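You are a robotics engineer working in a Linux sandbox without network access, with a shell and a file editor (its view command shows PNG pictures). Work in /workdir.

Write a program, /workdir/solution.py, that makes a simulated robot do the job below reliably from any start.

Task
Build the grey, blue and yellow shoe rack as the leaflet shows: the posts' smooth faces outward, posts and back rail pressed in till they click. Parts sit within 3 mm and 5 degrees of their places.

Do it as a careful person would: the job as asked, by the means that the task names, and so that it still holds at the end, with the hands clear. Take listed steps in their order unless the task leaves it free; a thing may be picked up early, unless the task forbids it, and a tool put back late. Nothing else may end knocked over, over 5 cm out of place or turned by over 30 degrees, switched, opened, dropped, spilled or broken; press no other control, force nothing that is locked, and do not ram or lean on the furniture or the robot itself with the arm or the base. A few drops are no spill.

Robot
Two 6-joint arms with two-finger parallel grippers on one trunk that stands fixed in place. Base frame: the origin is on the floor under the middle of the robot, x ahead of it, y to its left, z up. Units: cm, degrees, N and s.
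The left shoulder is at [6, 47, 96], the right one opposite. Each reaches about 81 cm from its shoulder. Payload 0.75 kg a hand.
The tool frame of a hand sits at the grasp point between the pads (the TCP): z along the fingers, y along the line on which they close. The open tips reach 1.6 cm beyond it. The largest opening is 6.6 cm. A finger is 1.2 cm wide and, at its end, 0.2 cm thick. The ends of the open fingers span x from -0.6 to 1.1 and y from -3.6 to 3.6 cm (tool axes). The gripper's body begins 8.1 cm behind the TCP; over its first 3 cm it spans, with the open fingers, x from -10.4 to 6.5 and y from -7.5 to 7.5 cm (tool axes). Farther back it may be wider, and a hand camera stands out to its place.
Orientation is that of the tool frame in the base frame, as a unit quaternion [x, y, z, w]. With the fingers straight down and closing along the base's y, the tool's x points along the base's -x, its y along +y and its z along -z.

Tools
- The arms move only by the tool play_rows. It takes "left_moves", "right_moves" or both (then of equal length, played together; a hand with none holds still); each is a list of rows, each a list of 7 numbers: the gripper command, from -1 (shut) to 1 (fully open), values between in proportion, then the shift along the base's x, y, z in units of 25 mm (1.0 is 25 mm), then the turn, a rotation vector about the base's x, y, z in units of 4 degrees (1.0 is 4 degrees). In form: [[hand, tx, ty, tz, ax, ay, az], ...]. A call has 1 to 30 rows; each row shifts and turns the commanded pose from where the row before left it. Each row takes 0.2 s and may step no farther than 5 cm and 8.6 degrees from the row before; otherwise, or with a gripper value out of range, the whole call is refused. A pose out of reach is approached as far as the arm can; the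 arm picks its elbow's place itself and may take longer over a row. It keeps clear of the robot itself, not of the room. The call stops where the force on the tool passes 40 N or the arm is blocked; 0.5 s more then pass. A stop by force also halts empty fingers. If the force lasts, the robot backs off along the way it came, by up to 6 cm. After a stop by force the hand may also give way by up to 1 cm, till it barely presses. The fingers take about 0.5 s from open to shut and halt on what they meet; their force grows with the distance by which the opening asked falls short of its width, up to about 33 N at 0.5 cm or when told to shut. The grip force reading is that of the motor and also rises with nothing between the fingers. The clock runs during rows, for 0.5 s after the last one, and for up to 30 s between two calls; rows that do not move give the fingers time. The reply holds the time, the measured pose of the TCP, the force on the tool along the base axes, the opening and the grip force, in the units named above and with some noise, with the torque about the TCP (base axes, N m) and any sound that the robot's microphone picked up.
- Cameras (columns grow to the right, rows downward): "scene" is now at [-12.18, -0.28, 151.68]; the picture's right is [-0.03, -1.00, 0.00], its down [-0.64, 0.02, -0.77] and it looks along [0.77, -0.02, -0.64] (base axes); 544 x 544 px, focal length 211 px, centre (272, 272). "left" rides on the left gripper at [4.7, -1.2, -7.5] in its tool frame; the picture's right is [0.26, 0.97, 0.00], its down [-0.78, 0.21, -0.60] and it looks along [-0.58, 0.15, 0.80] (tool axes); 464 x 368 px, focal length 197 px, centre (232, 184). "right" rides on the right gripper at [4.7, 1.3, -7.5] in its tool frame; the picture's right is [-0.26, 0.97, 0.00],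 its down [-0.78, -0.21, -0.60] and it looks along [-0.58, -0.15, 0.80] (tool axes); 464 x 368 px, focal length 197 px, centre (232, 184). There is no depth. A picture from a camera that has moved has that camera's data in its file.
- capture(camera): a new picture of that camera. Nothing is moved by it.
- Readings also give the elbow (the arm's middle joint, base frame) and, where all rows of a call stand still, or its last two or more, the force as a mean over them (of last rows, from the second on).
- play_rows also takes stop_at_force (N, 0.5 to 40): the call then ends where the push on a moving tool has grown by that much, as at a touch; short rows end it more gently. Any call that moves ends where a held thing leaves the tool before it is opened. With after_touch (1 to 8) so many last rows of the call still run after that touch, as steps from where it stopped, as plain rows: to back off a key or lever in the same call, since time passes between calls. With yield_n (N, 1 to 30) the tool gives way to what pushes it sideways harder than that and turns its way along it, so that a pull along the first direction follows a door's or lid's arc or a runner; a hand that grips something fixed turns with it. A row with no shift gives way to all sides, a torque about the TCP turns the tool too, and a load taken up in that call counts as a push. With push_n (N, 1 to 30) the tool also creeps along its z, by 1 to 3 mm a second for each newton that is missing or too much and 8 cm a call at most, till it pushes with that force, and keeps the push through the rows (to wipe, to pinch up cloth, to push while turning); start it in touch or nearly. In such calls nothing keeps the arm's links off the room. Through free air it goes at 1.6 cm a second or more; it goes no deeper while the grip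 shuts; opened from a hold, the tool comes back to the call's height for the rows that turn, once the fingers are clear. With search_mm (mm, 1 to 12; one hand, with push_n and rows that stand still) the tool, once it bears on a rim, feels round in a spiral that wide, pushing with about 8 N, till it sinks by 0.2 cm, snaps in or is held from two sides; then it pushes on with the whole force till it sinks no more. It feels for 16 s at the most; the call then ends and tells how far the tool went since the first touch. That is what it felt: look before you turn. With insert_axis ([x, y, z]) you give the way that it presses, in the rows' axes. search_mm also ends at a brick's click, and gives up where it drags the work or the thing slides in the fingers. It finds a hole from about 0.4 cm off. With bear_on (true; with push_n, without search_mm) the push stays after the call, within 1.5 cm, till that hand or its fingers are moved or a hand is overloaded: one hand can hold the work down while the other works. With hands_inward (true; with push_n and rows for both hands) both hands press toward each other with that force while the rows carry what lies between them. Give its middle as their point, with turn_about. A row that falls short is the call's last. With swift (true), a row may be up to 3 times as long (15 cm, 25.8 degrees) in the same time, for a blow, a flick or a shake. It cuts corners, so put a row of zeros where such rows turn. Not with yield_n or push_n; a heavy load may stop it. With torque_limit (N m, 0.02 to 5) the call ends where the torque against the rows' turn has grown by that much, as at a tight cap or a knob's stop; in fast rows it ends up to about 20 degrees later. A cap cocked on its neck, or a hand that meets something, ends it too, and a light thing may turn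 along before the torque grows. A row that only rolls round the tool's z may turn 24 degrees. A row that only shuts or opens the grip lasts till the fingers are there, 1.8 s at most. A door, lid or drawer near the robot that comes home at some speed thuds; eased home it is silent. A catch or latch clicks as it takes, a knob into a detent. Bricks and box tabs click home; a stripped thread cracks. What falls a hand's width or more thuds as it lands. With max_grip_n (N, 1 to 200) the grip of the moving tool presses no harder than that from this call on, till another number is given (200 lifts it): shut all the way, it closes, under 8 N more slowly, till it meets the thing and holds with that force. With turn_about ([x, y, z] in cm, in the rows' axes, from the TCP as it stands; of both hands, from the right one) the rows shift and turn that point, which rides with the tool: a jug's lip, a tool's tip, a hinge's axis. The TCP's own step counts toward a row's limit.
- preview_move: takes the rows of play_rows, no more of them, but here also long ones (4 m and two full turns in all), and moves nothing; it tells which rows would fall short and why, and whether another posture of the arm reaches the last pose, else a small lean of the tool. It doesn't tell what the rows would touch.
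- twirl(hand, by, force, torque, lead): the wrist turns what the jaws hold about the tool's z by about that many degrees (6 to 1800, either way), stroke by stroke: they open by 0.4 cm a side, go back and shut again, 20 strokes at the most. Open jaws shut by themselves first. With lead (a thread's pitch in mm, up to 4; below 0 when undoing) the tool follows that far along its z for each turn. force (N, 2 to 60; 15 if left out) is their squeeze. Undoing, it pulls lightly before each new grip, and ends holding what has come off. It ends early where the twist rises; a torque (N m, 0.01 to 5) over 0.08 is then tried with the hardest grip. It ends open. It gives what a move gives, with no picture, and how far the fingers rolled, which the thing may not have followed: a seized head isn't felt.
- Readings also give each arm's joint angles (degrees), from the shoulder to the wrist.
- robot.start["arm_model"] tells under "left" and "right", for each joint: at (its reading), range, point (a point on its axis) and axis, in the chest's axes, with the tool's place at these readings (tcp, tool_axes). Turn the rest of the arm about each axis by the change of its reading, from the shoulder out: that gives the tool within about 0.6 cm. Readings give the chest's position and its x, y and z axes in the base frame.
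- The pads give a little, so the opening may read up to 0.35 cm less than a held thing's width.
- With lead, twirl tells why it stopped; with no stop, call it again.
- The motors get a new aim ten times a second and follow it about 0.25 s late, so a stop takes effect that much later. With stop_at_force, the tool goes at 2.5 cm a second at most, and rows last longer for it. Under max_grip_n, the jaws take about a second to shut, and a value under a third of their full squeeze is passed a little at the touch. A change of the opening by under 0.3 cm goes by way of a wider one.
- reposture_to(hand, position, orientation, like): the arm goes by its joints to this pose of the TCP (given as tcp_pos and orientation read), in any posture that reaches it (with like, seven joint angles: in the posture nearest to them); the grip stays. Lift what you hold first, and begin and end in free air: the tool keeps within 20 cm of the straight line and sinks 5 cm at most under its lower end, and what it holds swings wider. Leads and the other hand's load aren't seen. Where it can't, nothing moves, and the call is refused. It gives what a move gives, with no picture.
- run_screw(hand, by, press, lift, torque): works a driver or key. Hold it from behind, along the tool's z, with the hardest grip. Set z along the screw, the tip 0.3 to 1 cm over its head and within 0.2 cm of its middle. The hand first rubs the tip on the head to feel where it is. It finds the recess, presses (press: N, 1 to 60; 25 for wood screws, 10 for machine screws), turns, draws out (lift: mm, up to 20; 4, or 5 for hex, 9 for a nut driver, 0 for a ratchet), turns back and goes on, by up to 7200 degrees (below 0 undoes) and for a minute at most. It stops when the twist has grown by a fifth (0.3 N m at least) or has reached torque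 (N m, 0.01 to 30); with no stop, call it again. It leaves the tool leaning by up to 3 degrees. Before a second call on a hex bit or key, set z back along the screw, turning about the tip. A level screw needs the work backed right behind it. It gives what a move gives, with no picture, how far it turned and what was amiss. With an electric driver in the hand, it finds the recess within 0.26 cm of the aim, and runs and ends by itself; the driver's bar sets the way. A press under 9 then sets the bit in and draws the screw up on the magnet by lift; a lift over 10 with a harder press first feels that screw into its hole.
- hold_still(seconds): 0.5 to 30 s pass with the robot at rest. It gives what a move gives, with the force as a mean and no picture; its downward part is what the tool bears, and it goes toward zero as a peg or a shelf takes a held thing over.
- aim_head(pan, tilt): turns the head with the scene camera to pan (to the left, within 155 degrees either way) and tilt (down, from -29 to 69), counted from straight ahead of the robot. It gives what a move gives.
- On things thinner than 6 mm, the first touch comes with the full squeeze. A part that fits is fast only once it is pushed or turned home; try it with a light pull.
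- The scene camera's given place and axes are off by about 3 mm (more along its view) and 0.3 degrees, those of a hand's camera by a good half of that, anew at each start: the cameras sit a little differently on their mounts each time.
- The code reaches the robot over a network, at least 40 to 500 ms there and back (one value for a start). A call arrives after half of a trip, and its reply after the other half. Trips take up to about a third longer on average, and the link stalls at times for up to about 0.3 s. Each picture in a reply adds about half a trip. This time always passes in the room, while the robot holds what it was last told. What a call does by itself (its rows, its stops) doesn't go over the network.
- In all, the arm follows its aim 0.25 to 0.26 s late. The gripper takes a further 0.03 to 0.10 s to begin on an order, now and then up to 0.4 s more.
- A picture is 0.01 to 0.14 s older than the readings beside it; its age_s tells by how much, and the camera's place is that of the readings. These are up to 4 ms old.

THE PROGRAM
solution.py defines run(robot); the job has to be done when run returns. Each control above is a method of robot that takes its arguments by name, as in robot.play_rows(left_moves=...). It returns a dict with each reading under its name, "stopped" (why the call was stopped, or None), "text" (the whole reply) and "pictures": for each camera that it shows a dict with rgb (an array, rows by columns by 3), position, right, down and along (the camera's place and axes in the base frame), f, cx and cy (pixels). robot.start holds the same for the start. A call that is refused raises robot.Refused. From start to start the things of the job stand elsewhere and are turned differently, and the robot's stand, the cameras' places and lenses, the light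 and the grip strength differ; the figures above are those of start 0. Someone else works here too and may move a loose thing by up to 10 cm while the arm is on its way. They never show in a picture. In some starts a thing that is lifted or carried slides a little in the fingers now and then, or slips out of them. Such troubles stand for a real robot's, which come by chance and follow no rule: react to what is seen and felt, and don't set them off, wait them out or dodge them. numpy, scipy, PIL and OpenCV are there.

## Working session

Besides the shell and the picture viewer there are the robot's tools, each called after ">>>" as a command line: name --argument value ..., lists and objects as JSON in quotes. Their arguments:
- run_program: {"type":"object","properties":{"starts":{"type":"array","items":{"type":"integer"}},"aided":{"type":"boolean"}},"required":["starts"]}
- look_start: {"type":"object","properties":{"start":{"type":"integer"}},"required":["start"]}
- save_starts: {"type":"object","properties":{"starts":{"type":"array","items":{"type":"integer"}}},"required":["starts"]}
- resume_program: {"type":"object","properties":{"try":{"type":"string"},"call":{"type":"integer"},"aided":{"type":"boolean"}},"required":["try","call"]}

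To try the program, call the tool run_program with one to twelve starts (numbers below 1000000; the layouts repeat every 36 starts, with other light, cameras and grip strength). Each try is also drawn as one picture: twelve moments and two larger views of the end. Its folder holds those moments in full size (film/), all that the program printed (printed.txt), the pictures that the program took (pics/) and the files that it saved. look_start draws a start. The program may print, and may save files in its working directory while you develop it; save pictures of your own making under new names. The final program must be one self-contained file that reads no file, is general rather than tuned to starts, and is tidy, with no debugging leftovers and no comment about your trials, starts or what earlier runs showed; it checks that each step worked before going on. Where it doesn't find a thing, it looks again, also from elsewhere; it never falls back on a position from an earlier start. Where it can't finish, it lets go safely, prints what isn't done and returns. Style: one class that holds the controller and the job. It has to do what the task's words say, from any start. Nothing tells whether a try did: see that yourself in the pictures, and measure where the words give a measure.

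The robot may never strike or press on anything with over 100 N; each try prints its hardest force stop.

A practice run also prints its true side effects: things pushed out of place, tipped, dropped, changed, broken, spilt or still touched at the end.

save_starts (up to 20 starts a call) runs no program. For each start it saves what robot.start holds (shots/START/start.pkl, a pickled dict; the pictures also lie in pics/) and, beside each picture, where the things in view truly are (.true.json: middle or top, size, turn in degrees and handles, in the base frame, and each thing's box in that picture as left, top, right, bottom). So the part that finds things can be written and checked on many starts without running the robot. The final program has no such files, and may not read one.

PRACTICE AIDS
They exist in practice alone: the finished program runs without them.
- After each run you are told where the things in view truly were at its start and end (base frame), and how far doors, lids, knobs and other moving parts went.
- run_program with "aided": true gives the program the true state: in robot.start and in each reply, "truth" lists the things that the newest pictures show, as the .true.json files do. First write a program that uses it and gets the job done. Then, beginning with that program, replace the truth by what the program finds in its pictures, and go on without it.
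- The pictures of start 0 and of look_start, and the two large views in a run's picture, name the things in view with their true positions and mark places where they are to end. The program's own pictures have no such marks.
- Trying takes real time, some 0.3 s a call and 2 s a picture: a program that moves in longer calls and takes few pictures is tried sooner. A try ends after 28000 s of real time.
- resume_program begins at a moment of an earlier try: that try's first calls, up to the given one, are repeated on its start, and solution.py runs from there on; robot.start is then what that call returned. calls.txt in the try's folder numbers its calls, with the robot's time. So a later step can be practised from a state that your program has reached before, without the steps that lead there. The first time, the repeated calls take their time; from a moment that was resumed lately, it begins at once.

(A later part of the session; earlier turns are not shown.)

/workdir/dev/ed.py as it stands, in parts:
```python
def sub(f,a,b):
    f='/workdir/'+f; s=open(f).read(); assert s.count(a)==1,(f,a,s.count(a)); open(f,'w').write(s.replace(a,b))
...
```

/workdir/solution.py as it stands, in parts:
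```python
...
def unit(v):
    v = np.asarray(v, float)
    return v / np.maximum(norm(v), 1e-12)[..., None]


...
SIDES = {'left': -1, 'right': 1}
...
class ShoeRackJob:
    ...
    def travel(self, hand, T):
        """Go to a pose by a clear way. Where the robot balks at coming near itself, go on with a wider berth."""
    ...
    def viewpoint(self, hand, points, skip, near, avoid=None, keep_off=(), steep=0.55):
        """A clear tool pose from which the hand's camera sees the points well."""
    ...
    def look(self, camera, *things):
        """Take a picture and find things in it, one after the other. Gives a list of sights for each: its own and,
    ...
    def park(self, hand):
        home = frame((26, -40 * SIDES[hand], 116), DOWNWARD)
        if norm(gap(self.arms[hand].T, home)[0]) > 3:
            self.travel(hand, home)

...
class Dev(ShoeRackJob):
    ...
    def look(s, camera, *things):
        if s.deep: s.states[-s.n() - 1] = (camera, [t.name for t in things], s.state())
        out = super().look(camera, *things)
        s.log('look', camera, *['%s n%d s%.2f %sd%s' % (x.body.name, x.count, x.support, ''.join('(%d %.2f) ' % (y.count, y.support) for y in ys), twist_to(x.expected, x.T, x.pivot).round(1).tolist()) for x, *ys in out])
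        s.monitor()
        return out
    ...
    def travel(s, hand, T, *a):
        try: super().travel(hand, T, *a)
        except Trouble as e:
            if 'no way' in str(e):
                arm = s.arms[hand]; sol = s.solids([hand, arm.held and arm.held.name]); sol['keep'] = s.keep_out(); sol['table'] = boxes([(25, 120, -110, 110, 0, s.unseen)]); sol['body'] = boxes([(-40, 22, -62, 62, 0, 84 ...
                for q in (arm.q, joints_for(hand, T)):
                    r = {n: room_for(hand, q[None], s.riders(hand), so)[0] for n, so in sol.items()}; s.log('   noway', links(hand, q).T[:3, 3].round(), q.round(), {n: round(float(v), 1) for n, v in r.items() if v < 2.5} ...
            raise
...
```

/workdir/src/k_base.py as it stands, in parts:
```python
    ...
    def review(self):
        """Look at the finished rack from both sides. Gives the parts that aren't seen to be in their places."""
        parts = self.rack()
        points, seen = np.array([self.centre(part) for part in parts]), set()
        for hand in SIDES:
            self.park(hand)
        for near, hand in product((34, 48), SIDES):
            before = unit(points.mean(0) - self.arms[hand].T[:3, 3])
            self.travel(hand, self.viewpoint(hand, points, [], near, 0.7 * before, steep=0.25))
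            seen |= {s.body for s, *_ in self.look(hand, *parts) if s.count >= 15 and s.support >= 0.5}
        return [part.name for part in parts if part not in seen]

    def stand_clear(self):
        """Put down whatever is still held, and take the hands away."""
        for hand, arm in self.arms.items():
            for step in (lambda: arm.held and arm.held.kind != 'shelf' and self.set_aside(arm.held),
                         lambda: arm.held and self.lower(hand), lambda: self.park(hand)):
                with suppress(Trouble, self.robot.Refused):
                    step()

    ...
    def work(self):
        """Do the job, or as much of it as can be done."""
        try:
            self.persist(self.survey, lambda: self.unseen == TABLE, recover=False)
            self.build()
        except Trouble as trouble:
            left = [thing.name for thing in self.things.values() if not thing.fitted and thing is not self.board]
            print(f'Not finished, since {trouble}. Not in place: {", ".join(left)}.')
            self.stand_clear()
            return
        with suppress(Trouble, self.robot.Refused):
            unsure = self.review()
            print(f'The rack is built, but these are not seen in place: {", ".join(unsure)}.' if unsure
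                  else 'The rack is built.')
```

```bash
cd /workdir; python3 - <<'E'
exec(open('/workdir/dev/ed.py').read())
sub('src/k_base.py',"""            print(f'Not finished, since {trouble}. Not in place: {", ".join(left)}.')
            self.stand_clear()
            return
        with suppress(Trouble, self.robot.Refused):
            unsure = self.review()
            print(f'The rack is built, but these are not seen in place: {", ".join(unsure)}.' if unsure
                  else 'The rack is built.')
""","""            print(f'Not finished, since {trouble}. Not in place: {", ".join(left)}.')
        else:
            unsure = self.review()
            print(f'The rack is built, but these are not seen in place: {", ".join(unsure)}.' if unsure
                  else 'The rack is built.')
        self.stand_clear()
""")
sub('src/k_base.py',"""        for hand in SIDES:
            self.park(hand)
        for near, hand in product((34, 48), SIDES):
            before = unit(points.mean(0) - self.arms[hand].T[:3, 3])
            self.travel(hand, self.viewpoint(hand, points, [], near, 0.7 * before, steep=0.25))
            seen |= {s.body for s, *_ in self.look(hand, *parts) if s.count >= 15 and s.support >= 0.5}
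""","""        self.stand_clear()
        for near, hand in product((34, 48), SIDES):
            with suppress(Trouble, self.robot.Refused):
                before = unit(points.mean(0) - self.arms[hand].T[:3, 3])
                self.travel(hand, self.viewpoint(hand, points, [], near, 0.7 * before, steep=0.25))
                seen |= {s.body for s, *_ in self.look(hand, *parts) if s.count >= 15 and s.support >= 0.5}
""")
E
dev/mk.sh dev/x12.py; grep -n "def verdict" -A4 solution.py | head; cat src/b_see.py
```

```text
2645:    def verdict(s):
2646-        tr = {}
2647-        for name, k, r in s.robot.calls[-12:]:
2648-            for t in r.get('truth') or []:
2649-                if 'centre' in t: tr[t['name'], tuple(np.round(np.array(t['centre']) / 4))] = t


# ---------------------------------------------------------------- pictures

def ramp(value, low, high):
    return np.clip((value - low) / (high - low), 0, 1)


def camera_pose(picture):
    left, _, right = np.linalg.svd(np.column_stack([picture['right'], picture['down'], picture['along']]))
    return frame(picture['position'], left @ right)


def lens_of(picture):
    return Rec(f=picture['f'], centre=np.array([picture['cx'], picture['cy']]) - 0.5,
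               size=np.array(picture['rgb'].shape[1::-1]))


def guess_grey(picture, bluish):
    """A first idea of the grey plastic's colour, from the cast on the robot's own dark parts."""
    rgb = picture['rgb'].astype(np.float32)
    cast = rgb[(rgb.max(2) > 20) & (rgb.max(2) < 80)].mean(0) + 3
    return (165 * cast / cast[1] * np.exp([-bluish, 0, bluish])).astype(np.float32)


def make_view(picture, grey):
    """A picture prepared for fitting; grey is the plastic's colour as this camera sees it."""
    rgb = picture['rgb']
    view = Rec(rgb=rgb, image=np.sqrt(rgb / np.float32(255)), T=camera_pose(picture), screens={},
               free=np.ones(rgb.shape[:2], np.float32), **vars(lens_of(picture)))
    paint(view, grey)
    return view


def paint(view, grey):
    """Work out for every pixel how well it matches each of the kit's colours."""
    red, green, blue = (np.log(cv2.GaussianBlur(view.rgb.astype(np.float32), (0, 0), 0.7) + 3)
                        - np.log(grey + 3)).transpose(2, 0, 1)
    cool, fresh = blue - red, 2 * green - red - blue
    is_blue = ramp(cool, 0.25, 0.5)
    is_yellow = ramp(-cool, 0.4, 0.55) * ramp(fresh, 0.3, 0.48)
    # A dark face takes on the warmth of what is round it.
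    in_shade = ramp(np.exp(blue) - np.exp(red), -0.22, -0.14) * ramp(-green, 0.5, 0.8)
    is_grey = np.maximum(ramp(cool - 0.15 * np.maximum(green, -0.4), -0.12, -0.03), in_shade)
    is_grey *= (1 - is_blue) * ramp(-fresh, -0.5, -0.3) * ramp(green, -2.0, -1.5)
    is_grey *= 1 - ramp(view.rgb.min(2).astype(np.float32), 238, 250)
    is_wood = ramp(-cool, 0.25, 0.36) * (1 - is_yellow) * ramp(green, -1.0, -0.7) * ramp(fresh, -0.1, 0.0)
    dark = ramp(cv2.dilate(green, np.ones((9, 9))) - green, 0.2, 0.6)
    colours = {'blue': is_blue, 'yellow': is_yellow, 'grey': is_grey, 'wood': is_wood, 'hole': dark}
    view.colours = {name: value.astype(np.float32) for name, value in colours.items()}
    blurred.cache_clear()


def clear_of_fingers(view, mount, width):
    """Mask of a hand camera's picture that leaves out its own fingers."""
    rings = ((1.6, -0.45, 0.85, 0, 0.25), (-3.6, -2.0, 2.3, 0.2, 2.3), (-4.6, -2.3, 2.6, 0.2, 2.8),
             (-5.6, -2.5, 2.6, 0.4, 2.8), (-7.5, -2, 2.3, 0.4, 2.8))
    free = np.ones(view.size[::-1], np.uint8)
    for s in (1, -1):
        corners = [(x, s * (width / 2 + y), z) for z, x0, x1, y0, y1 in rings for x in (x0, x1) for y in (y0, y1)]
        cv2.fillConvexPoly(free, cv2.convexHull(np.round(pixels(view, apply(inv(mount), corners))).astype(np.int32)), 0)
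    return cv2.erode(free, np.ones((9, 9))).astype(np.float32)


@lru_cache(maxsize=56)
def blurred(view, name, scale):
    """A colour map, or the stack of edge maps for eight directions, smoothed over so many pixels."""
    if name != 'edges':
        return cv2.GaussianBlur(view.colours[name] * view.free, (0, 0), scale)
    if scale:
        return cv2.GaussianBlur(blurred(view, name, 0), (0, 0), scale)
    smooth = cv2.GaussianBlur(view.image, (0, 0), 0.8)
    gx, gy = cv2.Sobel(smooth, -1, 1, 0) / 8, cv2.Sobel(smooth, -1, 0, 1) / 8
    xx, xy, yy = [np.einsum('ijk,ijk->ij', a, b) for a, b in ((gx, gx), (gx, gy), (gy, gy))]
    strength = np.sqrt(xx + yy)
    thin = strength / (0.012 + cv2.dilate(strength, np.ones((5, 5))))
    weight = thin ** 2 * view.free / np.maximum(np.hypot(xx - yy, 2 * xy), 1e-9)
    angle = np.arange(8) * np.pi / 4
    turns = np.array([np.cos(angle), np.sin(angle)], np.float32)
    return (255 * np.maximum(np.dstack([(xx - yy) * weight, 2 * xy * weight]) @ turns, 0) ** 2).astype(np.uint8)


def pixels(view, points):
    """Picture coordinates of points given in the camera's frame."""
    return points[..., :2] / np.maximum(points[..., 2:], 0.3) * view.f + view.centre


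def lookup(image, uv):
    shape = uv.shape[:-1]
    if not uv.size:
        return np.zeros(shape + image.shape[2:], np.float32)
    grid = np.clip(uv, -9, 9999).astype(np.float32).reshape(-1, shape[-1], 2)
    values = cv2.remap(image, grid, None, cv2.INTER_LINEAR, borderMode=cv2.BORDER_REPLICATE)
    return values.reshape(shape + image.shape[2:])


def inside(view, uv, margin=4):
    return np.all((uv > margin) & (uv < view.size - 1 - margin), -1)


def biggest_patch(view, colour, height, low, high):
    """Middle of the largest patch of a colour within bounds on a level plane."""
    x, y = np.meshgrid(np.arange(low[0], high[0], 0.5), np.arange(low[1], high[1], 0.5))
    uv = pixels(view, apply(inv(view.T), np.dstack([x, y, np.full_like(x, height)])))
    mask = (lookup(view.colours[colour], uv) > 0.5) & inside(view, uv)
    mask = cv2.morphologyEx(mask.astype(np.uint8), cv2.MORPH_CLOSE, np.ones((3, 3)))
    mask = cv2.morphologyEx(mask, cv2.MORPH_OPEN, np.ones((13, 13)))
    count, _, stats, middles = cv2.connectedComponentsWithStats(mask)
    if count < 2:
        raise Trouble(f'no {colour} shelf is to be seen')
    return np.r_[low + 0.5 * middles[1 + stats[1:, 4].argmax()], height]


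def select(samples, keep):
    return Rec(**{name: value[keep] for name, value in vars(samples).items()})


def depth_at(view, shape, T, uv):
    """Depth of a mesh (at pose T in the base frame) along the rays through the pixels; inf where they miss it."""
    depth = np.full(len(uv), np.inf)
    T = inv(view.T) @ T
    X, some = apply(T, shape.V), np.arange(len(uv))
    if X[:, 2].min() > 0.5:
        corners = pixels(view, X)
        some = np.flatnonzero(np.all((uv >= corners.min(0)) & (uv <= corners.max(0)), 1))
    if not len(some) or X[:, 2].max() < 0:
        return depth
    tri, normal = X[shape.F], shape.N @ T[:3, :3].T
    offset = np.sum(normal * tri[:, 0], 1)
    keep = (offset < 0) & (tri[:, :, 2].max(1) > 0)
    tri, normal, offset = tri[keep], normal[keep], offset[keep]
    rays = np.column_stack([(uv[some] - view.centre) / view.f, np.ones(len(some))]).astype(np.float32)
    sides = np.cross(np.roll(tri, -1, 1), tri).astype(np.float32)
    i, k = np.nonzero((rays @ sides[:, 0].T >= 0) & (rays @ sides[:, 1].T >= 0) & (rays @ sides[:, 2].T >= 0))
    np.minimum.at(depth, some[i], offset[k] / np.minimum(np.sum(rays[i] * normal[k], 1), -1e-9))
    return depth


def in_sight(view, points, skip=()):
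    """Which points lie in the picture with no known thing, other than those to skip, in front of them."""
    X = apply(inv(view.T), points)
    uv = pixels(view, X)
    seen = inside(view, uv) & (X[:, 2] > 2) & (lookup(view.free, uv) > 0.9)
    screens = [solid for name, solid in view.screens.items() if name not in skip]
    if screens and seen.any():
        seen[seen] = ~shadowed(view.T[:3, 3], points[seen], joined(screens))
    return seen


RIM, CREASE, HOLE = range(3)


def outline(view, body, T, spacing):
    """Points along those edges of a body at pose T that the view shows."""
    shape, C = body.shape, inv(view.T) @ T
    eye = inv(C)[:3, 3]
    A, B = shape.V[shape.index[:, 0]], shape.V[shape.index[:, 1]]
    front_l, front_r = np.sum((eye - A) * shape.left, 1) > 0, np.sum((eye - A) * shape.right, 1) > 0
    rim = front_l != front_r
    a, b = apply(C, A), apply(C, B)
    edges = np.flatnonzero((rim | (shape.sharp & front_l)) & (np.maximum(a[:, 2], b[:, 2]) > 2))
    a, b = a[edges], b[edges]
    length = norm(np.cross(b - a, unit(a + b))) * view.f / np.maximum((a[:, 2] + b[:, 2]) / 2, 5)
    length *= np.where(shape.mark[edges], max(1.0, spacing / 1.5), 1)
    count = np.diff(np.floor(np.r_[0, np.cumsum(length)] / spacing + 0.5)).astype(int)
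    edge = np.repeat(edges, count)
    t = (np.arange(count.sum()) - np.repeat(np.cumsum(count) - count, count) + 0.5) / np.repeat(count, count)
    samples = Rec(point=A[edge] + t[:, None] * (B - A)[edge], edge=edge, t=t,
                  along=unit(B - A)[edge] * np.where(front_l[edge], 1, -1)[:, None],
                  kind=np.where(shape.mark[edge], HOLE, np.where(rim[edge], RIM, CREASE)))
    X, uv, normal, _ = placed(view, T, samples, np.zeros(3))
    seen = in_sight(view, apply(T, samples.point), [body.name])
    some = np.flatnonzero(seen)
    beside = uv + 0.3 * normal * (samples.kind == RIM)[:, None]
    seen[some] = depth_at(view, shape, T, beside[some]) > X[some, 2] * 0.99 - 0.1
    return select(samples, seen)


def placed(view, T, samples, pivot):
    """Camera coordinates, pixels and outward normals of outline points, and how the points move along
    those normals as the body shifts (cm) and turns (degrees) about the pivot."""
    C = inv(view.T) @ T
    X = apply(C, samples.point)
    uv = pixels(view, X)
    tangent = unit(pixels(view, X + 0.01 * samples.along @ C[:3, :3].T) - uv)
    normal = np.column_stack([-tangent[:, 1], tangent[:, 0]])
    depth = np.maximum(X[:, 2:], 0.5)
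    pull = np.column_stack([normal, -np.sum(normal * X[:, :2], 1) / depth[:, 0]]) * view.f / depth @ view.T[:3, :3].T
    return X, uv, normal, np.hstack([pull, np.radians(np.cross(apply(T, samples.point) - pivot, pull))])


def measure(view, colour, kind, uv, normal, reach):
    """Offset along the normal to the best edge within reach of each point, and the trust put in it."""
    offsets = np.arange(-reach - 2, reach + 2.01, 0.5)
    line, aside = uv[:, None] + offsets[:, None] * normal[:, None], normal[:, None, ::-1] * (1, -1)
    middle, flank_a, flank_b = (lookup(view.image, line + k * aside) for k in (0, 1, -1))
    profile = (middle + flank_a + flank_b) / 3
    step = profile[:, 2:] - profile[:, :-2]
    strength = norm(step)
    peak = (strength[:, 3:-3] >= strength[:, 4:-2]) & (strength[:, 3:-3] >= strength[:, 2:-4])
    match = lookup(view.colours[colour], line)
    fitting = np.where((kind == RIM)[:, None], 0.35 + 0.65 * match[:, :-8] * (1 - 0.5 * match[:, 8:]), 0.7)
    fitting = np.where((kind == HOLE)[:, None], step[:, 3:-3].sum(-1) > 0, fitting)
    skew = norm(flank_a - flank_b)[:, 4:-4] / 2
    value = ramp(strength[:, 3:-3] - skew, 0.008, 0.05) * peak * fitting
    k = (value * np.exp(-(offsets[4:-4] / reach) ** 2)).argmax(1)
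    i = np.arange(len(k))
    a, b, c = strength[i, k + 2], strength[i, k + 3], strength[i, k + 4]
    return offsets[k + 4] + np.clip(0.25 * (a - c) / np.minimum(a - 2 * b + c, -1e-6), -0.3, 0.3), value[i, k]


def stirred(T, twists, pivot):
    """Poses that come of T by twists (shift in cm, turn in degrees about the pivot, base axes)."""
    R = Rotation.from_rotvec(twists[..., 3:], degrees=True).as_matrix()
    return frame(pivot + twists[..., :3] + R @ (T[:3, 3] - pivot), R @ T[:3, :3])


def twist_to(T, goal, pivot):
    R = goal[:3, :3] @ T[:3, :3].T
    return np.r_[goal[:3, 3] - pivot - R @ (T[:3, 3] - pivot), rotvec(R)]


def search(sights, cov, rng, count=2000):
    """Move the sights (a body at pose T in a view, each) together, within their joint spread cov,
    to where outlines and colours match best. Tells whether there was room to search."""
    outlines = [outline(s.view, s.body, s.T, 3) for s in sights]
    outlines = [select(samples, samples.kind != CREASE) for samples in outlines]
    shares = np.sqrt([len(samples.kind) for samples in outlines])
    if shares.max() < 3:
        return False
    sets, effect = [], np.zeros_like(cov)
    for k, (s, samples) in enumerate(zip(sights, outlines)):
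        samples = select(samples, rng.permutation(len(samples.kind))[:int(180 * shares[k] / shares.sum())])
        if len(samples.kind):
            _, _, normal, slope = placed(s.view, s.T, samples, s.pivot)
            effect[6 * k:6 * k + 6, 6 * k:6 * k + 6] = slope.T @ slope
            sets.append((k, s, samples, normal))
    total, root = sum(len(samples.kind) for _, _, samples, _ in sets), np.linalg.cholesky(cov)
    power, ways = np.linalg.eigh(root.T @ effect @ root / total)
    if power.sum() < 1.5:
        return False
    power, ways = power[power > 0.1], (root @ ways[:, power > 0.1]).T.reshape(-1, len(sights), 6)
    cloud = rng.normal(size=(count if power.sum() > 25 else count // 3, len(power)))
    cloud *= rng.uniform(0.5, 1.5, (len(cloud), 1))
    cloud[0] = 0
    for scale in [s for s in (6, 4, 3, 2, 1.4, 1, 1) if s <= max(np.sqrt(power.sum()) / 2.2, 1)]:
        score = -0.004 * total * np.sum(cloud ** 2, 1)
        for k, s, samples, normal in sets:
            score += likeness(s.view, s.body.colour, stirred(s.T, cloud @ ways[:, k], s.pivot), samples, normal, scale)
        best = cloud[np.argsort(-score)[:20]]
        steps = rng.normal(size=(600, len(power))) * rng.uniform(0.3, 1.6, (600, 1))
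        cloud = np.vstack([best, np.repeat(best, 30, 0) + steps / np.sqrt(3 + 5 * power / scale ** 2)])
    for k, s in enumerate(sights):
        s.T = stirred(s.T, best[0] @ ways[:, k], s.pivot)
    return True


def likeness(view, colour, poses, samples, normal, scale):
    """For each pose, how well the outline's points meet edges and the body's colour, at a blur of scale pixels."""
    C = (inv(view.T) @ poses).astype(np.float32)
    x, y, z = (C[:, k, :3] @ samples.point.T.astype(np.float32) + C[:, k, 3:] for k in range(3))
    z = view.f / np.maximum(z, 1)
    (cx, cy), (width, height) = view.centre.tolist(), view.size.tolist()
    u, v = np.clip(x * z + cx, 0, width - 1), np.clip(y * z + cy, 0, height - 1)
    rim, (du, dv) = samples.kind == RIM, (normal.T * (scale + 0.6)).astype(np.float32)
    paint_map = blurred(view, colour, 0.7 * scale)
    within, without = (cv2.remap(paint_map, u + s * du, v + s * dv, cv2.INTER_LINEAR) for s in (-1, 1))
    score = (within - 0.8 * without) @ rim.astype(np.float32)
    if not rim.all():
        score += 1.5 * cv2.remap(blurred(view, 'hole', scale), u[:, ~rim], v[:, ~rim], cv2.INTER_LINEAR).sum(1)
    turn = np.round(np.arctan2(dv, du) * 8 / np.pi).astype(np.int32) % 8
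    cell = ((v + 0.5).astype(np.int32) * width + (u + 0.5).astype(np.int32)) * 8 + turn
    return score + 1.5 / 255 * (1 + 0.8 * scale) ** 0.7 * blurred(view, 'edges', 0.8 * scale).take(cell).sum(1)


def refine(sights, cov, reaches=(3, 2.5, 2, 1.5)):
    """Least-squares fit of the sights' outlines to the edges, with the joint spread cov about their expected
    poses. Notes in each what its picture tells (info, pull) and the share of its outline that found an edge."""
    outlines = [outline(s.view, s.body, s.T, 2.5) for s in sights]
    prior = np.linalg.inv(cov)
    for reach in reaches:
        for s, samples in zip(sights, outlines):
            _, uv, normal, s.slope = placed(s.view, s.T, samples, s.pivot)
            s.offset, s.trust = measure(s.view, s.body.colour, samples.kind, uv, normal, reach)
            # Neighbouring points err alike, so a long outline counts for less than its number of points.
            s.weight = s.trust * np.where(samples.kind == CREASE, 0.3, 1) / (0.7 + 0.004 * s.trust.sum())
        start = np.concatenate([twist_to(s.expected, s.T, s.pivot) for s in sights])
        change = np.zeros((len(sights), 6))
        for _ in range(4):
            for s, step in zip(sights, change):
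                weighted = s.slope.T * s.weight / (1 + ((s.offset - s.slope @ step) / (0.4 * reach)) ** 2) ** 2
                s.info, s.pull = weighted @ s.slope, weighted @ s.offset
            change = np.linalg.solve(block_diag(*[s.info for s in sights]) + prior,
                                     np.concatenate([s.pull for s in sights]) - prior @ start).reshape(-1, 6)
        for s, step in zip(sights, change):
            s.T, s.pull, s.offset = stirred(s.T, step, s.pivot), s.pull - s.info @ step, s.offset - s.slope @ step
    for s, samples in zip(sights, outlines):
        hit = (np.abs(s.offset) < 1) * ramp(s.trust, 0, 0.3)
        main, holes = samples.kind != CREASE, samples.kind == HOLE
        _, uv, normal, _ = placed(s.view, s.T, samples, s.pivot)
        s.painted = lookup(s.view.colours[s.body.colour], uv - 1.5 * normal)[main].sum()
        s.count, s.support = main.sum(), hit[main].sum() / max(main.sum(), 1)
        s.holes = np.array([hit[holes].sum(), holes.sum()])


def silhouette(view, shape, T):
    """Mask of the pixels that a mesh covers."""
    mask, X = np.zeros(view.size[::-1], np.uint8), apply(inv(view.T) @ T, shape.V)
    corners = np.round(np.clip(pixels(view, X), -3000, 3000) * 4).astype(np.int32)
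    front = np.sum((shape.N @ (view.T[:3, :3].T @ T[:3, :3]).T) * X[shape.F[:, 0]], 1) < 0
    for face in shape.F[front & (X[shape.F, 2].min(1) > 0.3)]:
        cv2.fillConvexPoly(mask, corners[face], 1, shift=2)
    return mask


def best_line(volume, length, slopes, rng):
    """Middle (in cells), direction and mean value of the line that lies best in a volume, at one of the slopes."""
    ways = np.array([rot((0, 0, yaw)) @ rot((0, -slope, 0)) @ EX for slope in slopes
                     for yaw in range(0, 360, 10 + slope // 3)])
    middles = rng.permutation(np.argwhere(volume >= min(0.5 * volume.max(), volume.max())))[:1500]
    steps = np.round(ways[:, None] * np.linspace(-0.5, 0.5, 13)[:, None] * length).astype(int)
    cells = np.clip(middles[:, None, None] + steps, 0, np.array(volume.shape) - 1)
    score = volume[cells[..., 0], cells[..., 1], cells[..., 2]].mean(-1)
    i, k = np.unravel_index(score.argmax(), score.shape)
    middle, way, cells = middles[i], ways[k], np.argwhere(volume > 0.4 * score[i, k])
    for _ in range(2):
        along = (cells - middle) @ way
        near = cells[(np.abs(along) < length / 2 + 1) & (norm(cells - middle - np.outer(along, way)) < 2.8)]
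        if len(near) > 20:
            weights = volume[tuple(near.T)] ** 2
            middle = weights @ near / weights.sum()
            way = np.linalg.eigh(np.cov(near.T, aweights=weights) + 8 * np.outer(ways[k], ways[k]))[1][:, 2]
    return middle, way, score[i, k]


def ribs_agree(view, thing, T):
    """Weighted evidence (-1 to 1), and its weight, that a post at T has ribs inside and none outside."""
    eye = apply(inv(T), view.T[:3, 3])
    facing = unit(eye - (0, 0, 6.5))[0]
    weight = ramp(abs(facing), 0.4, 0.7) * ramp(-norm(eye), -50, -30)
    x = -0.05 if facing > 0 else -WALL
    points = apply(T, [(x, y, z) for y in (-0.5, 0, 0.5) for z in np.arange(2.0, 11.5, 0.4)])
    points = points[in_sight(view, points, [thing.name])]
    if len(points) < 30 or not weight:
        return np.zeros(2)
    uv = [pixels(view, apply(inv(view.T), points + step * T[:3, 2])) for step in (-0.35, 0, 0.35)]
    before, at, after = (np.log(lookup(view.image, spot).mean(1) + 0.05) for spot in uv)
    ribbed = 2 * ramp(np.log(np.median(np.abs(before + after - 2 * at)) + 1e-6), np.log(0.007), np.log(0.02)) - 1
    return np.array([ribbed * np.sign(-facing), 1]) * weight
```

>>> run_program --starts '[1010,1014,1026,1031,1032,1033,1035,1037,1039,1040,1041,1042]' --aided true

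```text
start 1010: the program ran to its end; ended at 1504 s after 578 calls; force stops 0; side effects: none; picture: runs/044_start1010/film.png
truly, at the start (base frame, cm): grey rack shelf middle [50.6, -4.6, 75.7], turned -91.0 degrees; grey corner post middle [38.1, -24.7, 83.1], turned -91.0 degrees; grey side post middle [40.1, 17.0, 83.1], turned -91.0 degrees; grey side post middle [40.3, 26.0, 83.1], turned -91.0 degrees; blue rack shelf middle [47.0, 36.0, 88.0], turned -1.0 degrees; blue corner post middle [49.1, -25.0, 83.1], turned -91.0 degrees; blue corner post middle [38.2, -40.6, 76.8], turned 97.0 degrees; blue side post middle [51.1, 16.8, 83.1], turned -91.0 degrees; blue side post middle [51.3, 25.8, 83.1], turned -91.0 degrees; yellow rack shelf middle [45.2, -44.9, 88.0], turned -1.0 degrees; yellow back rail middle [59.7, -31.3, 77.9], turned -91.0 degrees; rack parts board middle [50.1, -4.5, 76.9], turned -91.0 degrees; green football shirt middle [44.6, 49.7, 77.0], its own corners (two of the hem, then the upper outer ends) [[41.1, 50.8, 74.1], [42.1, 56.6, 74.2], [40.2, 52.9, 76.3], [48.1, 49.7, 74.1]], the middle of its top edge [48.0, 56.0, 74.2], 21% lying open
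truly, at the end (base frame, cm): grey rack shelf middle [49.5, -0.5, 75.7], turned 96.0 degrees; grey corner post middle [39.8, -11.8, 83.1], turned -174.0 degrees; grey corner post middle [37.8, 8.7, 83.1], turned 96.0 degrees; grey side post middle [53.7, 12.1, 83.1], turned 95.0 degrees; grey side post middle [56.1, -12.0, 83.1], turned -86.0 degrees; blue rack shelf middle [49.6, -0.5, 90.5], turned 95.0 degrees; blue corner post middle [39.7, -11.7, 97.9], turned -173.0 degrees; blue corner post middle [37.8, 8.7, 97.9], turned 95.0 degrees; blue side post middle [56.1, -12.1, 97.9], turned -85.0 degrees; blue side post middle [53.8, 12.1, 97.9], turned 95.0 degrees; yellow rack shelf middle [49.6, -0.5, 105.3], turned 95.0 degrees; yellow back rail middle [38.5, -1.5, 107.7], turned 95.0 degrees; green football shirt middle [44.6, 49.7, 77.0], its own corners (two of the hem, then the upper outer ends) [[41.1, 50.8, 74.1], [42.1, 56.6, 74.2], [40.2, 52.9, 76.3], [48.1, 49.7, 74.1]], the middle of its top edge [48.0, 56.0, 74.2], 21% lying open
The rack is built.
cpu 54 s, 578 calls, time 1504

start 1014: the program ran to its end; ended at 1429 s after 630 calls; force stops 0; side effects: none; picture: runs/044_start1014/film.png
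truly, at the start (base frame, cm): grey rack shelf middle [45.9, 12.2, 75.7], turned -166.0 degrees; grey corner post middle [37.0, -11.2, 83.1], turned -86.0 degrees; grey corner post middle [37.7, -20.2, 83.1], turned -86.0 degrees; grey side post middle [35.2, 30.6, 83.1], turned -86.0 degrees; grey side post middle [34.6, 39.5, 83.1], turned -86.0 degrees; blue rack shelf middle [40.4, 50.1, 88.0], turned 4.0 degrees; blue corner post middle [48.0, -10.5, 83.1], turned -86.0 degrees; blue corner post middle [51.1, -16.6, 78.5], turned -42.0 degrees; blue side post middle [46.2, 31.3, 83.1], turned -86.0 degrees; blue side post middle [45.6, 40.3, 83.1], turned -86.0 degrees; yellow rack shelf middle [46.0, -30.7, 88.0], turned 4.0 degrees; yellow back rail middle [59.1, -15.8, 77.9], turned -86.0 degrees; rack parts board middle [47.2, 10.0, 76.9], turned -86.0 degrees; green football shirt middle [39.6, 64.7, 77.0], its own corners (two of the hem, then the upper outer ends) [[36.1, 65.8, 74.1], [37.1, 71.6, 74.2], [35.2, 67.9, 76.3], [43.1, 64.7, 74.1]], the middle of its top edge [43.0, 71.0, 74.2], 21% lying open
truly, at the end (base frame, cm): grey rack shelf middle [45.6, 7.8, 75.7], turned 103.0 degrees; grey corner post middle [37.4, -4.6, 83.1], turned -168.0 degrees; grey corner post middle [32.8, 15.5, 83.1], turned 101.0 degrees; grey side post middle [53.6, -2.8, 83.1], turned -78.0 degrees; grey side post middle [48.3, 20.8, 83.1], turned 103.0 degrees; blue rack shelf middle [45.6, 7.8, 90.5], turned 102.0 degrees; blue corner post middle [32.8, 15.5, 97.9], turned 101.0 degrees; blue corner post middle [37.3, -4.6, 97.9], turned -168.0 degrees; blue side post middle [48.3, 20.8, 97.9], turned 103.0 degrees; blue side post middle [53.5, -2.8, 97.9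], turned -78.0 degrees; yellow rack shelf middle [45.6, 7.9, 105.3], turned 102.0 degrees; yellow back rail middle [34.7, 5.5, 107.7], turned 103.0 degrees
The rack is built.
cpu 55 s, 630 calls, time 1430

start 1026: the program ran to its end; ended at 1367 s after 527 calls; force stops 0; side effects: none; picture: runs/044_start1026/film.png
truly, at the start (base frame, cm): grey rack shelf middle [45.8, -9.9, 75.7], turned -91.0 degrees; grey corner post middle [33.4, -30.2, 83.1], turned -91.0 degrees; grey corner post middle [33.3, -39.2, 83.1], turned -91.0 degrees; grey side post middle [35.1, 11.6, 83.1], turned -91.0 degrees; grey side post middle [35.3, 20.6, 83.1], turned -91.0 degrees; blue rack shelf middle [41.9, 30.6, 88.0], turned -1.0 degrees; blue corner post middle [44.4, -30.4, 83.1], turned -91.0 degrees; blue corner post middle [44.3, -39.4, 83.1], turned -91.0 degrees; blue side post middle [46.1, 11.4, 83.1], turned -91.0 degrees; blue side post middle [46.3, 20.4, 83.1], turned -91.0 degrees; yellow rack shelf middle [40.7, -50.4, 88.0], turned -1.0 degrees; yellow back rail middle [55.1, -36.6, 77.9], turned -91.0 degrees; rack parts board middle [45.3, -9.9, 76.9], turned -91.0 degrees; green football shirt middle [39.6, 44.7, 77.0], its own corners (two of the hem, then the upper outer ends) [[36.1, 45.8, 74.1], [37.1, 51.6, 74.2], [35.2, 47.9, 76.3], [43.1, 44.7, 74.1]], the middle of its top edge [43.0, 51.0, 74.2], 21% lying open
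truly, at the end (base frame, cm): grey rack shelf middle [44.4, -7.4, 75.7], turned 99.0 degrees; grey corner post middle [35.3, -19.2, 83.1], turned -172.0 degrees; grey corner post middle [32.1, 1.1, 83.1], turned 100.0 degrees; grey side post middle [47.8, 5.4, 83.1], turned 99.0 degrees; grey side post middle [51.6, -18.6, 83.1], turned -81.0 degrees; blue rack shelf middle [44.4, -7.4, 90.5], turned 99.0 degrees; blue corner post middle [35.4, -19.3, 97.9], turned -175.0 degrees; blue corner post middle [32.1, 1.1, 97.9], turned 99.0 degrees; blue side post middle [47.9, 5.4, 97.9], turned 99.0 degrees; blue side post middle [51.6, -18.5, 97.9], turned -81.0 degrees; yellow rack shelf middle [44.5, -7.4, 105.3], turned 99.0 degrees; yellow back rail middle [33.5, -9.1, 107.7], turned 99.0 degrees; green football shirt middle [39.6, 44.7, 77.0], its own corners (two of the hem, then the upper outer ends) [[36.1, 45.8, 74.1], [37.1, 51.6, 74.2], [35.2, 47.9, 76.3], [43.1, 44.7, 74.1]], the middle of its top edge [43.0, 51.0, 74.2], 21% lying open
The rack is built.
cpu 41 s, 527 calls, time 1367

start 1031: the program ran to its end; ended at 1193 s after 506 calls; force stops 0; side effects: none; picture: runs/044_start1031/film.png
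truly, at the start (base frame, cm): grey rack shelf middle [54.0, -9.4, 75.7], turned 92.0 degrees; grey corner post middle [33.9, -32.4, 83.1], turned -90.0 degrees; grey corner post middle [33.9, -41.4, 83.1], turned -90.0 degrees; grey side post middle [35.0, 9.4, 83.1], turned -90.0 degrees; grey side post middle [35.0, 18.4, 83.1], turned -90.0 degrees; blue rack shelf middle [41.5, 28.5, 88.0], turned 0.0 degrees; blue corner post middle [44.9, -32.4, 83.1], turned -90.0 degrees; blue corner post middle [26.4, -44.4, 75.9], turned 0.0 degrees; blue side post middle [46.0, 9.4, 83.1], turned -90.0 degrees; blue side post middle [46.0, 18.4, 83.1], turned -90.0 degrees; yellow rack shelf middle [41.5, -52.5, 88.0], turned 0.0 degrees; yellow back rail middle [55.7, -38.5, 77.9], turned -90.0 degrees; rack parts board middle [45.5, -12.0, 76.9], turned -90.0 degrees
truly, at the end (base frame, cm): grey rack shelf middle [46.2, -8.8, 75.7], turned 91.0 degrees; grey corner post middle [35.6, -19.3, 83.1], turned -178.0 degrees; grey corner post middle [35.2, 1.3, 83.1], turned 91.0 degrees; grey side post middle [51.9, -20.8, 83.1], turned -90.0 degrees; grey side post middle [51.3, 3.5, 83.1], turned 92.0 degrees; blue rack shelf middle [46.2, -8.8, 90.5], turned 91.0 degrees; blue corner post middle [35.7, -19.4, 97.9], turned 178.0 degrees; blue corner post middle [35.1, 1.2, 97.9], turned 91.0 degrees; blue side post middle [51.3, 3.5, 97.9], turned 91.0 degrees; blue side post middle [51.9, -20.8, 97.9], turned -88.0 degrees; yellow rack shelf middle [46.2, -8.8, 105.3], turned 92.0 degrees; yellow back rail middle [35.0, -9.1, 107.7], turned 92.0 degrees; green football shirt middle [39.6, 44.7, 77.0], its own corners (two of the hem, then the upper outer ends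) [[36.1, 45.8, 74.1], [37.1, 51.6, 74.2], [35.2, 47.9, 76.3], [43.1, 44.7, 74.1]], the middle of its top edge [43.0, 51.1, 74.2], 21% lying open
The rack is built.
cpu 43 s, 506 calls, time 1193

start 1032: the program ran to its end; ended at 1220 s after 514 calls; force stops 0; side effects: none; picture: runs/044_start1032/film.png
truly, at the start (base frame, cm): grey rack shelf middle [42.2, -1.1, 75.7], turned -170.0 degrees; grey corner post middle [35.2, -26.2, 83.1], turned -89.0 degrees; grey corner post middle [35.4, -35.2, 83.1], turned -89.0 degrees; grey side post middle [35.5, 15.7, 83.1], turned -89.0 degrees; grey side post middle [35.4, 24.7, 83.1], turned -89.0 degrees; blue rack shelf middle [41.7, 34.9, 88.0], turned 1.0 degrees; blue corner post middle [46.2, -26.0, 83.1], turned -89.0 degrees; blue corner post middle [46.4, -35.0, 83.1], turned -89.0 degrees; blue side post middle [46.5, 15.9, 83.1], turned -89.0 degrees; blue side post middle [46.4, 24.9, 83.1], turned -89.0 degrees; yellow rack shelf middle [43.2, -46.1, 88.0], turned 1.0 degrees; yellow back rail middle [57.1, -31.8, 77.9], turned -89.0 degrees; rack parts board middle [46.4, -5.5, 76.9], turned -89.0 degrees
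truly, at the end (base frame, cm): grey rack shelf middle [35.5, -1.2, 75.7], turned 79.0 degrees; grey corner post middle [23.0, -9.3, 83.1], turned 169.0 degrees; grey corner post middle [26.8, 10.9, 83.1], turned 79.0 degrees; grey side post middle [43.1, 9.7, 83.1], turned 79.0 degrees; grey side post middle [38.5, -14.1, 83.1], turned -102.0 degrees; blue rack shelf middle [35.5, -1.1, 90.5], turned 79.0 degrees; blue corner post middle [23.0, -9.2, 97.9], turned 168.0 degrees; blue corner post middle [26.8, 11.0, 97.9], turned 79.0 degrees; blue side post middle [38.5, -14.1, 97.9], turned -101.0 degrees; blue side post middle [43.1, 9.7, 97.9], turned 80.0 degrees; yellow rack shelf middle [35.6, -1.1, 105.3], turned 79.0 degrees; yellow back rail middle [24.6, 1.0, 107.7], turned 79.0 degrees; green football shirt middle [39.6, 49.7, 77.0], its own corners (two of the hem, then the upper outer ends) [[36.1, 50.8, 74.1], [37.1, 56.6, 74.2], [35.2, 52.9, 76.3], [43.1, 49.7, 74.1]], the middle of its top edge [43.0, 56.0, 74.2], 21% lying open
The rack is built.
cpu 43 s, 514 calls, time 1220

start 1033: the simulator could not run this start; take another

start 1035: the program ran to its end; ended at 2471 s after 950 calls; force stops 0; side effects: gr shelf2 is still touched; picture: runs/044_start1035/film.png
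truly, at the start (base frame, cm): grey rack shelf middle [47.3, -6.1, 75.7], turned -87.0 degrees; grey corner post middle [36.4, -27.2, 83.1], turned -87.0 degrees; grey corner post middle [36.9, -36.2, 83.1], turned -87.0 degrees; grey side post middle [35.2, 14.6, 83.1], turned -87.0 degrees; grey side post middle [34.6, 23.6, 83.1], turned -87.0 degrees; blue rack shelf middle [40.6, 34.1, 88.0], turned 3.0 degrees; blue corner post middle [47.4, -26.6, 83.1], turned -87.0 degrees; blue corner post middle [46.3, -42.2, 82.9], turned -135.0 degrees; blue side post middle [46.1, 15.2, 83.1], turned -87.0 degrees; blue side post middle [45.6, 24.2, 83.1], turned -87.0 degrees; yellow rack shelf middle [45.1, -46.8, 88.0], turned 3.0 degrees; yellow back rail middle [58.4, -32.0, 77.9], turned -87.0 degrees; rack parts board middle [46.8, -6.2, 76.9], turned -87.0 degrees; green football shirt middle [39.6, 49.7, 77.0], its own corners (two of the hem, then the upper outer ends) [[36.1, 50.8, 74.1], [37.1, 56.6, 74.2], [35.2, 52.9, 76.3], [43.1, 49.7, 74.1]], the middle of its top edge [42.9, 56.1, 74.2], 21% lying open
truly, at the end (base frame, cm): grey rack shelf middle [46.4, -4.6, 75.7], turned 94.0 degrees; grey corner post middle [36.4, -15.7, 83.1], turned -176.0 degrees; grey corner post middle [34.9, 4.9, 83.1], turned 95.0 degrees; grey side post middle [52.7, -16.3, 83.1], turned -87.0 degrees; blue rack shelf middle [48.7, -0.3, 87.5], turned 99.0 degrees; blue corner post middle [39.8, -14.3, 88.3], turned -172.0 degrees; blue corner post middle [36.9, 3.2, 98.6], turned 99.0 degrees; blue side post middle [52.7, 7.1, 100.1], turned 99.0 degrees; blue side post middle [56.0, -13.6, 87.9], turned -83.0 degrees; yellow rack shelf middle [44.5, -2.9,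 107.9], turned 99.0 degrees; yellow back rail middle [58.5, -32.0, 77.9], turned -87.0 degrees; rack parts board middle [46.8, -6.1, 76.9], turned -87.0 degrees
KeyError: 'too many calls'
cpu 81 s, 950 calls, time 2471

start 1037: the program ran to its end; ended at 1528 s after 589 calls; force stops 1, the hardest at 40 N; side effects: gr post1 back left is still touched; picture: runs/044_start1037/film.png
truly, at the start (base frame, cm): grey rack shelf middle [49.5, 2.2, 75.7], turned 101.0 degrees; grey corner post middle [35.5, -21.2, 83.1], turned -92.0 degrees; grey corner post middle [33.2, -35.9, 76.9], turned -90.0 degrees; grey side post middle [38.2, 20.5, 83.1], turned -92.0 degrees; grey side post middle [38.6, 29.5, 83.1], turned -92.0 degrees; blue rack shelf middle [45.5, 39.4, 88.0], turned -2.0 degrees; blue corner post middle [46.5, -21.7, 83.1], turned -92.0 degrees; blue corner post middle [37.3, -36.7, 77.9], turned 86.0 degrees; blue side post middle [49.2, 20.1, 83.1], turned -92.0 degrees; blue side post middle [49.6, 29.1, 83.1], turned -92.0 degrees; yellow rack shelf middle [42.2, -41.6, 88.0], turned -2.0 degrees; yellow back rail middle [56.9, -28.2, 77.9], turned -92.0 degrees; rack parts board middle [47.8, -1.3, 76.9], turned -92.0 degrees
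truly, at the end (base frame, cm): grey rack shelf middle [44.8, -0.4, 75.7], turned 90.0 degrees; grey corner post middle [34.1, -10.8, 83.1], turned -179.0 degrees; grey corner post middle [37.2, -4.4, 78.5], turned 165.0 degrees; grey side post middle [38.2, 20.4, 83.1], turned -92.0 degrees; grey side post middle [38.6, 29.4, 83.1], turned -92.0 degrees; blue rack shelf middle [45.5, 39.3, 88.0], turned -2.0 degrees; blue corner post middle [46.5, -21.7, 83.1], turned -92.0 degrees; blue corner post middle [46.9, 5.2, 99.6], turned -29.0 degrees; blue side post middle [49.2, 20.0, 83.1], turned -92.0 degrees; blue side post middle [49.5, 29.0, 83.1], turned -92.0 degrees; yellow rack shelf middle [42.3, -41.7, 88.0], turned -2.0 degrees; yellow back rail middle [56.9, -28.2, 77.9], turned -92.0 degrees; rack parts board middle [47.8, -1.4, 76.9], turned -92.0 degrees; shoe rack leaflet middle [81.0, 22.2, 87.3], turned -86.0 degrees
Not finished, since the grey corner post 2 is not to be found. Not in place: grey corner post 2, blue corner post 1, blue corner post 2, grey side post 1, grey side post 2, blue side post 1, blue side post 2, blue shelf, yellow shelf, yellow rail.
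cpu 211 s, 589 calls, time 1528

start 1039: the program ran to its end; ended at 1528 s after 591 calls; force stops 0; side effects: none; picture: runs/044_start1039/film.png
truly, at the start (base frame, cm): grey rack shelf middle [39.4, -8.4, 75.7], turned 88.0 degrees; grey corner post middle [33.2, -30.7, 83.1], turned -89.0 degrees; grey corner post middle [42.0, -47.0, 83.0], turned -106.0 degrees; grey side post middle [34.6, 11.1, 83.1], turned -90.0 degrees; grey side post middle [34.7, 20.1, 83.1], turned -90.0 degrees; blue rack shelf middle [41.3, 30.2, 88.0], turned 0.0 degrees; blue corner post middle [34.4, -25.4, 78.5], turned 40.0 degrees; blue side post middle [45.6, 11.0, 83.1], turned -90.0 degrees; blue side post middle [45.7, 20.0, 83.1], turned -90.0 degrees; yellow rack shelf middle [40.6, -50.8, 88.0], turned 0.0 degrees; yellow back rail middle [69.7, -29.8, 77.0], turned 91.0 degrees; rack parts board middle [45.0, -10.3, 76.9], turned -90.0 degrees; green football shirt middle [39.6, 44.7, 77.0], its own corners (two of the hem, then the upper outer ends) [[36.1, 45.8, 74.1], [37.1, 51.6, 74.2], [35.2, 47.9, 76.3], [43.1, 44.7, 74.1]], the middle of its top edge [43.0, 51.0, 74.2], 21% lying open
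truly, at the end (base frame, cm): grey rack shelf middle [40.4, -9.5, 75.7], turned 88.0 degrees; grey corner post middle [29.3, -19.4, 83.1], turned 176.0 degrees; grey corner post middle [30.1, 1.2, 83.1], turned 87.0 degrees; grey side post middle [46.3, 2.4, 83.1], turned 87.0 degrees; blue rack shelf middle [40.4, -9.5, 90.5], turned 88.0 degrees; blue corner post middle [29.3, -19.4, 97.9], turned 176.0 degrees; blue corner post middle [30.1, 1.2, 97.9], turned 88.0 degrees; blue side post middle [45.4, -21.9, 97.9], turned -92.0 degrees; blue side post middle [46.3, 2.4, 97.9], turned 88.0 degrees; yellow rack shelf middle [40.4, -9.6, 105.3], turned 88.0 degrees; yellow back rail middle [29.3, -9.2, 107.7], turned 88.0 degrees; green football shirt middle [39.6, 44.7, 77.0], its own corners (two of the hem, then the upper outer ends) [[36.1, 45.8, 74.1], [37.1, 51.6, 74.2], [35.2, 47.9, 76.3], [43.1, 44.7, 74.1]], the middle of its top edge [43.0, 51.0, 74.2], 21% lying open
The rack is built.
cpu 68 s, 591 calls, time 1528

start 1040: the program ran to its end; ended at 1507 s after 584 calls; force stops 0; side effects: none; picture: runs/044_start1040/film.png
truly, at the start (base frame, cm): grey rack shelf middle [53.1, 0.1, 75.7], turned 95.0 degrees; grey corner post middle [41.7, -24.6, 83.1], turned -90.0 degrees; grey corner post middle [60.9, -40.2, 82.9], turned -143.0 degrees; grey side post middle [42.5, 17.3, 83.1], turned -90.0 degrees; grey side post middle [42.4, 26.3, 83.1], turned -90.0 degrees; blue rack shelf middle [48.9, 36.4, 88.0], turned 0.0 degrees; blue corner post middle [52.7, -24.5, 83.1], turned -90.0 degrees; blue corner post middle [48.7, -54.7, 75.9], turned 123.0 degrees; blue side post middle [53.5, 17.3, 83.1], turned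 -90.0 degrees; blue side post middle [53.4, 26.3, 83.1], turned -90.0 degrees; yellow rack shelf middle [49.4, -44.6, 88.0], turned 0.0 degrees; yellow back rail middle [75.2, -34.7, 76.2], turned -107.0 degrees; green football shirt middle [44.6, 49.7, 77.0], its own corners (two of the hem, then the upper outer ends) [[41.1, 50.8, 74.1], [42.1, 56.6, 74.2], [40.2, 52.9, 76.3], [48.1, 49.7, 74.1]], the middle of its top edge [48.0, 56.0, 74.2], 21% lying open; rack parts board middle [53.1, -4.1, 76.9], turned -90.0 degrees
truly, at the end (base frame, cm): grey rack shelf middle [52.6, -0.8, 75.7], turned 93.0 degrees; grey corner post middle [42.5, -11.7, 83.1], turned -176.0 degrees; grey corner post middle [41.3, 8.9, 83.1], turned 94.0 degrees; grey side post middle [57.3, 11.6, 83.1], turned 94.0 degrees; blue rack shelf middle [52.6, -0.8, 90.5], turned 93.0 degrees; blue corner post middle [42.4, -11.7, 97.9], turned -177.0 degrees; blue corner post middle [41.3, 8.9, 97.9], turned 94.0 degrees; blue side post middle [58.7, -12.6, 97.9], turned -86.0 degrees; blue side post middle [57.3, 11.6, 97.9], turned 93.0 degrees; yellow rack shelf middle [52.6, -0.8, 105.3], turned 93.0 degrees; yellow back rail middle [41.5, -1.4, 107.7], turned 93.0 degrees; green football shirt middle [44.6, 49.7, 77.0], its own corners (two of the hem, then the upper outer ends) [[41.1, 50.8, 74.1], [42.1, 56.6, 74.2], [40.2, 52.9, 76.3], [48.1, 49.7, 74.1]], the middle of its top edge [48.0, 56.0, 74.2], 21% lying open
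The rack is built.
cpu 57 s, 584 calls, time 1506

start 1041: the program ran to its end; ended at 1275 s after 558 calls; force stops 0; side effects: none; picture: runs/044_start1041/film.png
truly, at the start (base frame, cm): grey rack shelf middle [48.5, 9.1, 75.7], turned -91.0 degrees; grey corner post middle [36.1, -11.1, 83.1], turned -91.0 degrees; grey corner post middle [35.9, -20.1, 83.1], turned -91.0 degrees; grey side post middle [37.8, 30.7, 83.1], turned -91.0 degrees; grey side post middle [38.0, 39.7, 83.1], turned -91.0 degrees; blue rack shelf middle [44.7, 49.7, 88.0], turned -1.0 degrees; blue corner post middle [47.1, -11.3, 83.1], turned -91.0 degrees; blue corner post middle [46.9, -20.3, 83.1], turned -91.0 degrees; blue side post middle [48.8, 30.5, 83.1], turned -91.0 degrees; blue side post middle [49.0, 39.5, 83.1], turned -91.0 degrees; yellow rack shelf middle [43.3, -31.3, 88.0], turned -1.0 degrees; yellow back rail middle [64.2, -22.5, 77.9], turned 99.0 degrees; rack parts board middle [48.0, 9.1, 76.9], turned -91.0 degrees; green football shirt middle [39.6, 64.7, 77.0], its own corners (two of the hem, then the upper outer ends) [[36.1, 65.8, 74.1], [37.1, 71.6, 74.2], [35.2, 67.9, 76.3], [43.1, 64.7, 74.1]], the middle of its top edge [43.0, 71.0, 74.2], 21% lying open; shoe rack leaflet middle [79.2, 35.5, 87.3], turned -88.0 degrees
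truly, at the end (base frame, cm): grey rack shelf middle [44.8, 7.8, 75.7], turned 87.0 degrees; grey corner post middle [33.5, -1.9, 83.1], turned 178.0 degrees; grey corner post middle [34.5, 18.6, 83.1], turned 87.0 degrees; grey side post middle [49.6, -4.6, 83.1], turned -93.0 degrees; grey side post middle [50.8, 19.7, 83.1], turned 86.0 degrees; blue rack shelf middle [44.8, 7.8, 90.5], turned 87.0 degrees; blue corner post middle [34.6, 18.7, 97.9], turned 90.0 degrees; blue corner post middle [33.5, -1.9, 97.9], turned 176.0 degrees; blue side post middle [50.8, 19.7, 97.9], turned 87.0 degrees; blue side post middle [49.6, -4.5, 97.9], turned -93.0 degrees; yellow rack shelf middle [44.9, 7.8, 105.3], turned 87.0 degrees; yellow back rail middle [33.7, 8.4, 107.7], turned 88.0 degrees
The rack is built.
cpu 49 s, 558 calls, time 1276

start 1042: the program ran to its end; ended at 1548 s after 682 calls; force stops 0; side effects: none; picture: runs/044_start1042/film.png
truly, at the start (base frame, cm): grey rack shelf middle [44.1, 5.2, 75.7], turned -92.0 degrees; grey corner post middle [31.2, -14.8, 83.1], turned -92.0 degrees; grey corner post middle [30.9, -23.8, 83.1], turned -92.0 degrees; grey side post middle [34.0, 27.0, 83.1], turned -92.0 degrees; grey side post middle [34.4, 36.0, 83.1], turned -92.0 degrees; blue rack shelf middle [41.3, 45.8, 88.0], turned -2.0 degrees; blue corner post middle [42.2, -15.2, 83.1], turned -92.0 degrees; blue corner post middle [33.4, -30.2, 76.8], turned 88.0 degrees; blue side post middle [45.0, 26.5, 83.1], turned -92.0 degrees; blue side post middle [45.4, 35.5, 83.1], turned -92.0 degrees; yellow rack shelf middle [38.0, -35.1, 88.0], turned -2.0 degrees; yellow back rail middle [52.7, -21.7, 77.9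], turned -92.0 degrees; rack parts board middle [43.6, 5.2, 76.9], turned -92.0 degrees; green football shirt middle [34.6, 59.7, 77.0], its own corners (two of the hem, then the upper outer ends) [[31.1, 60.8, 74.1], [32.1, 66.6, 74.2], [30.2, 62.9, 76.3], [38.1, 59.7, 74.1]], the middle of its top edge [38.0, 66.0, 74.2], 21% lying open; shoe rack leaflet middle [77.4, 31.2, 87.3], turned -86.0 degrees; green football shirt middle [54.4, 64.3, 77.0], its own corners (two of the hem, then the upper outer ends) [[57.9, 63.2, 74.1], [56.9, 57.4, 74.2], [58.8, 61.1, 76.3], [50.9, 64.3, 74.1]], the middle of its top edge [51.0, 58.0, 74.2], 21% lying open
truly, at the end (base frame, cm): grey rack shelf middle [40.1, 3.0, 75.7], turned 104.0 degrees; grey corner post middle [32.1, -9.6, 83.1], turned -166.0 degrees; grey corner post middle [27.1, 10.4, 83.1], turned 105.0 degrees; grey side post middle [48.3, -7.4, 83.1], turned -77.0 degrees; grey side post middle [42.4, 16.1, 83.1], turned 104.0 degrees; blue rack shelf middle [40.1, 3.0, 90.5], turned 104.0 degrees; blue corner post middle [32.1, -9.6, 97.9], turned -168.0 degrees; blue corner post middle [27.1, 10.4, 97.9], turned 103.0 degrees; blue side post middle [42.4, 16.1, 97.9], turned 104.0 degrees; yellow rack shelf middle [40.1, 3.0, 105.3], turned 104.0 degrees; yellow back rail middle [29.3, 0.4, 107.7], turned 104.0 degrees; green football shirt middle [34.6, 59.7, 77.0], its own corners (two of the hem, then the upper outer ends) [[31.1, 60.8, 74.1], [32.1, 66.6, 74.2], [30.2, 62.9, 76.3], [38.1, 59.7, 74.1]], the middle of its top edge [38.0, 66.0, 74.2], 21% lying open
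The rack is built.
cpu 61 s, 682 calls, time 1548
```

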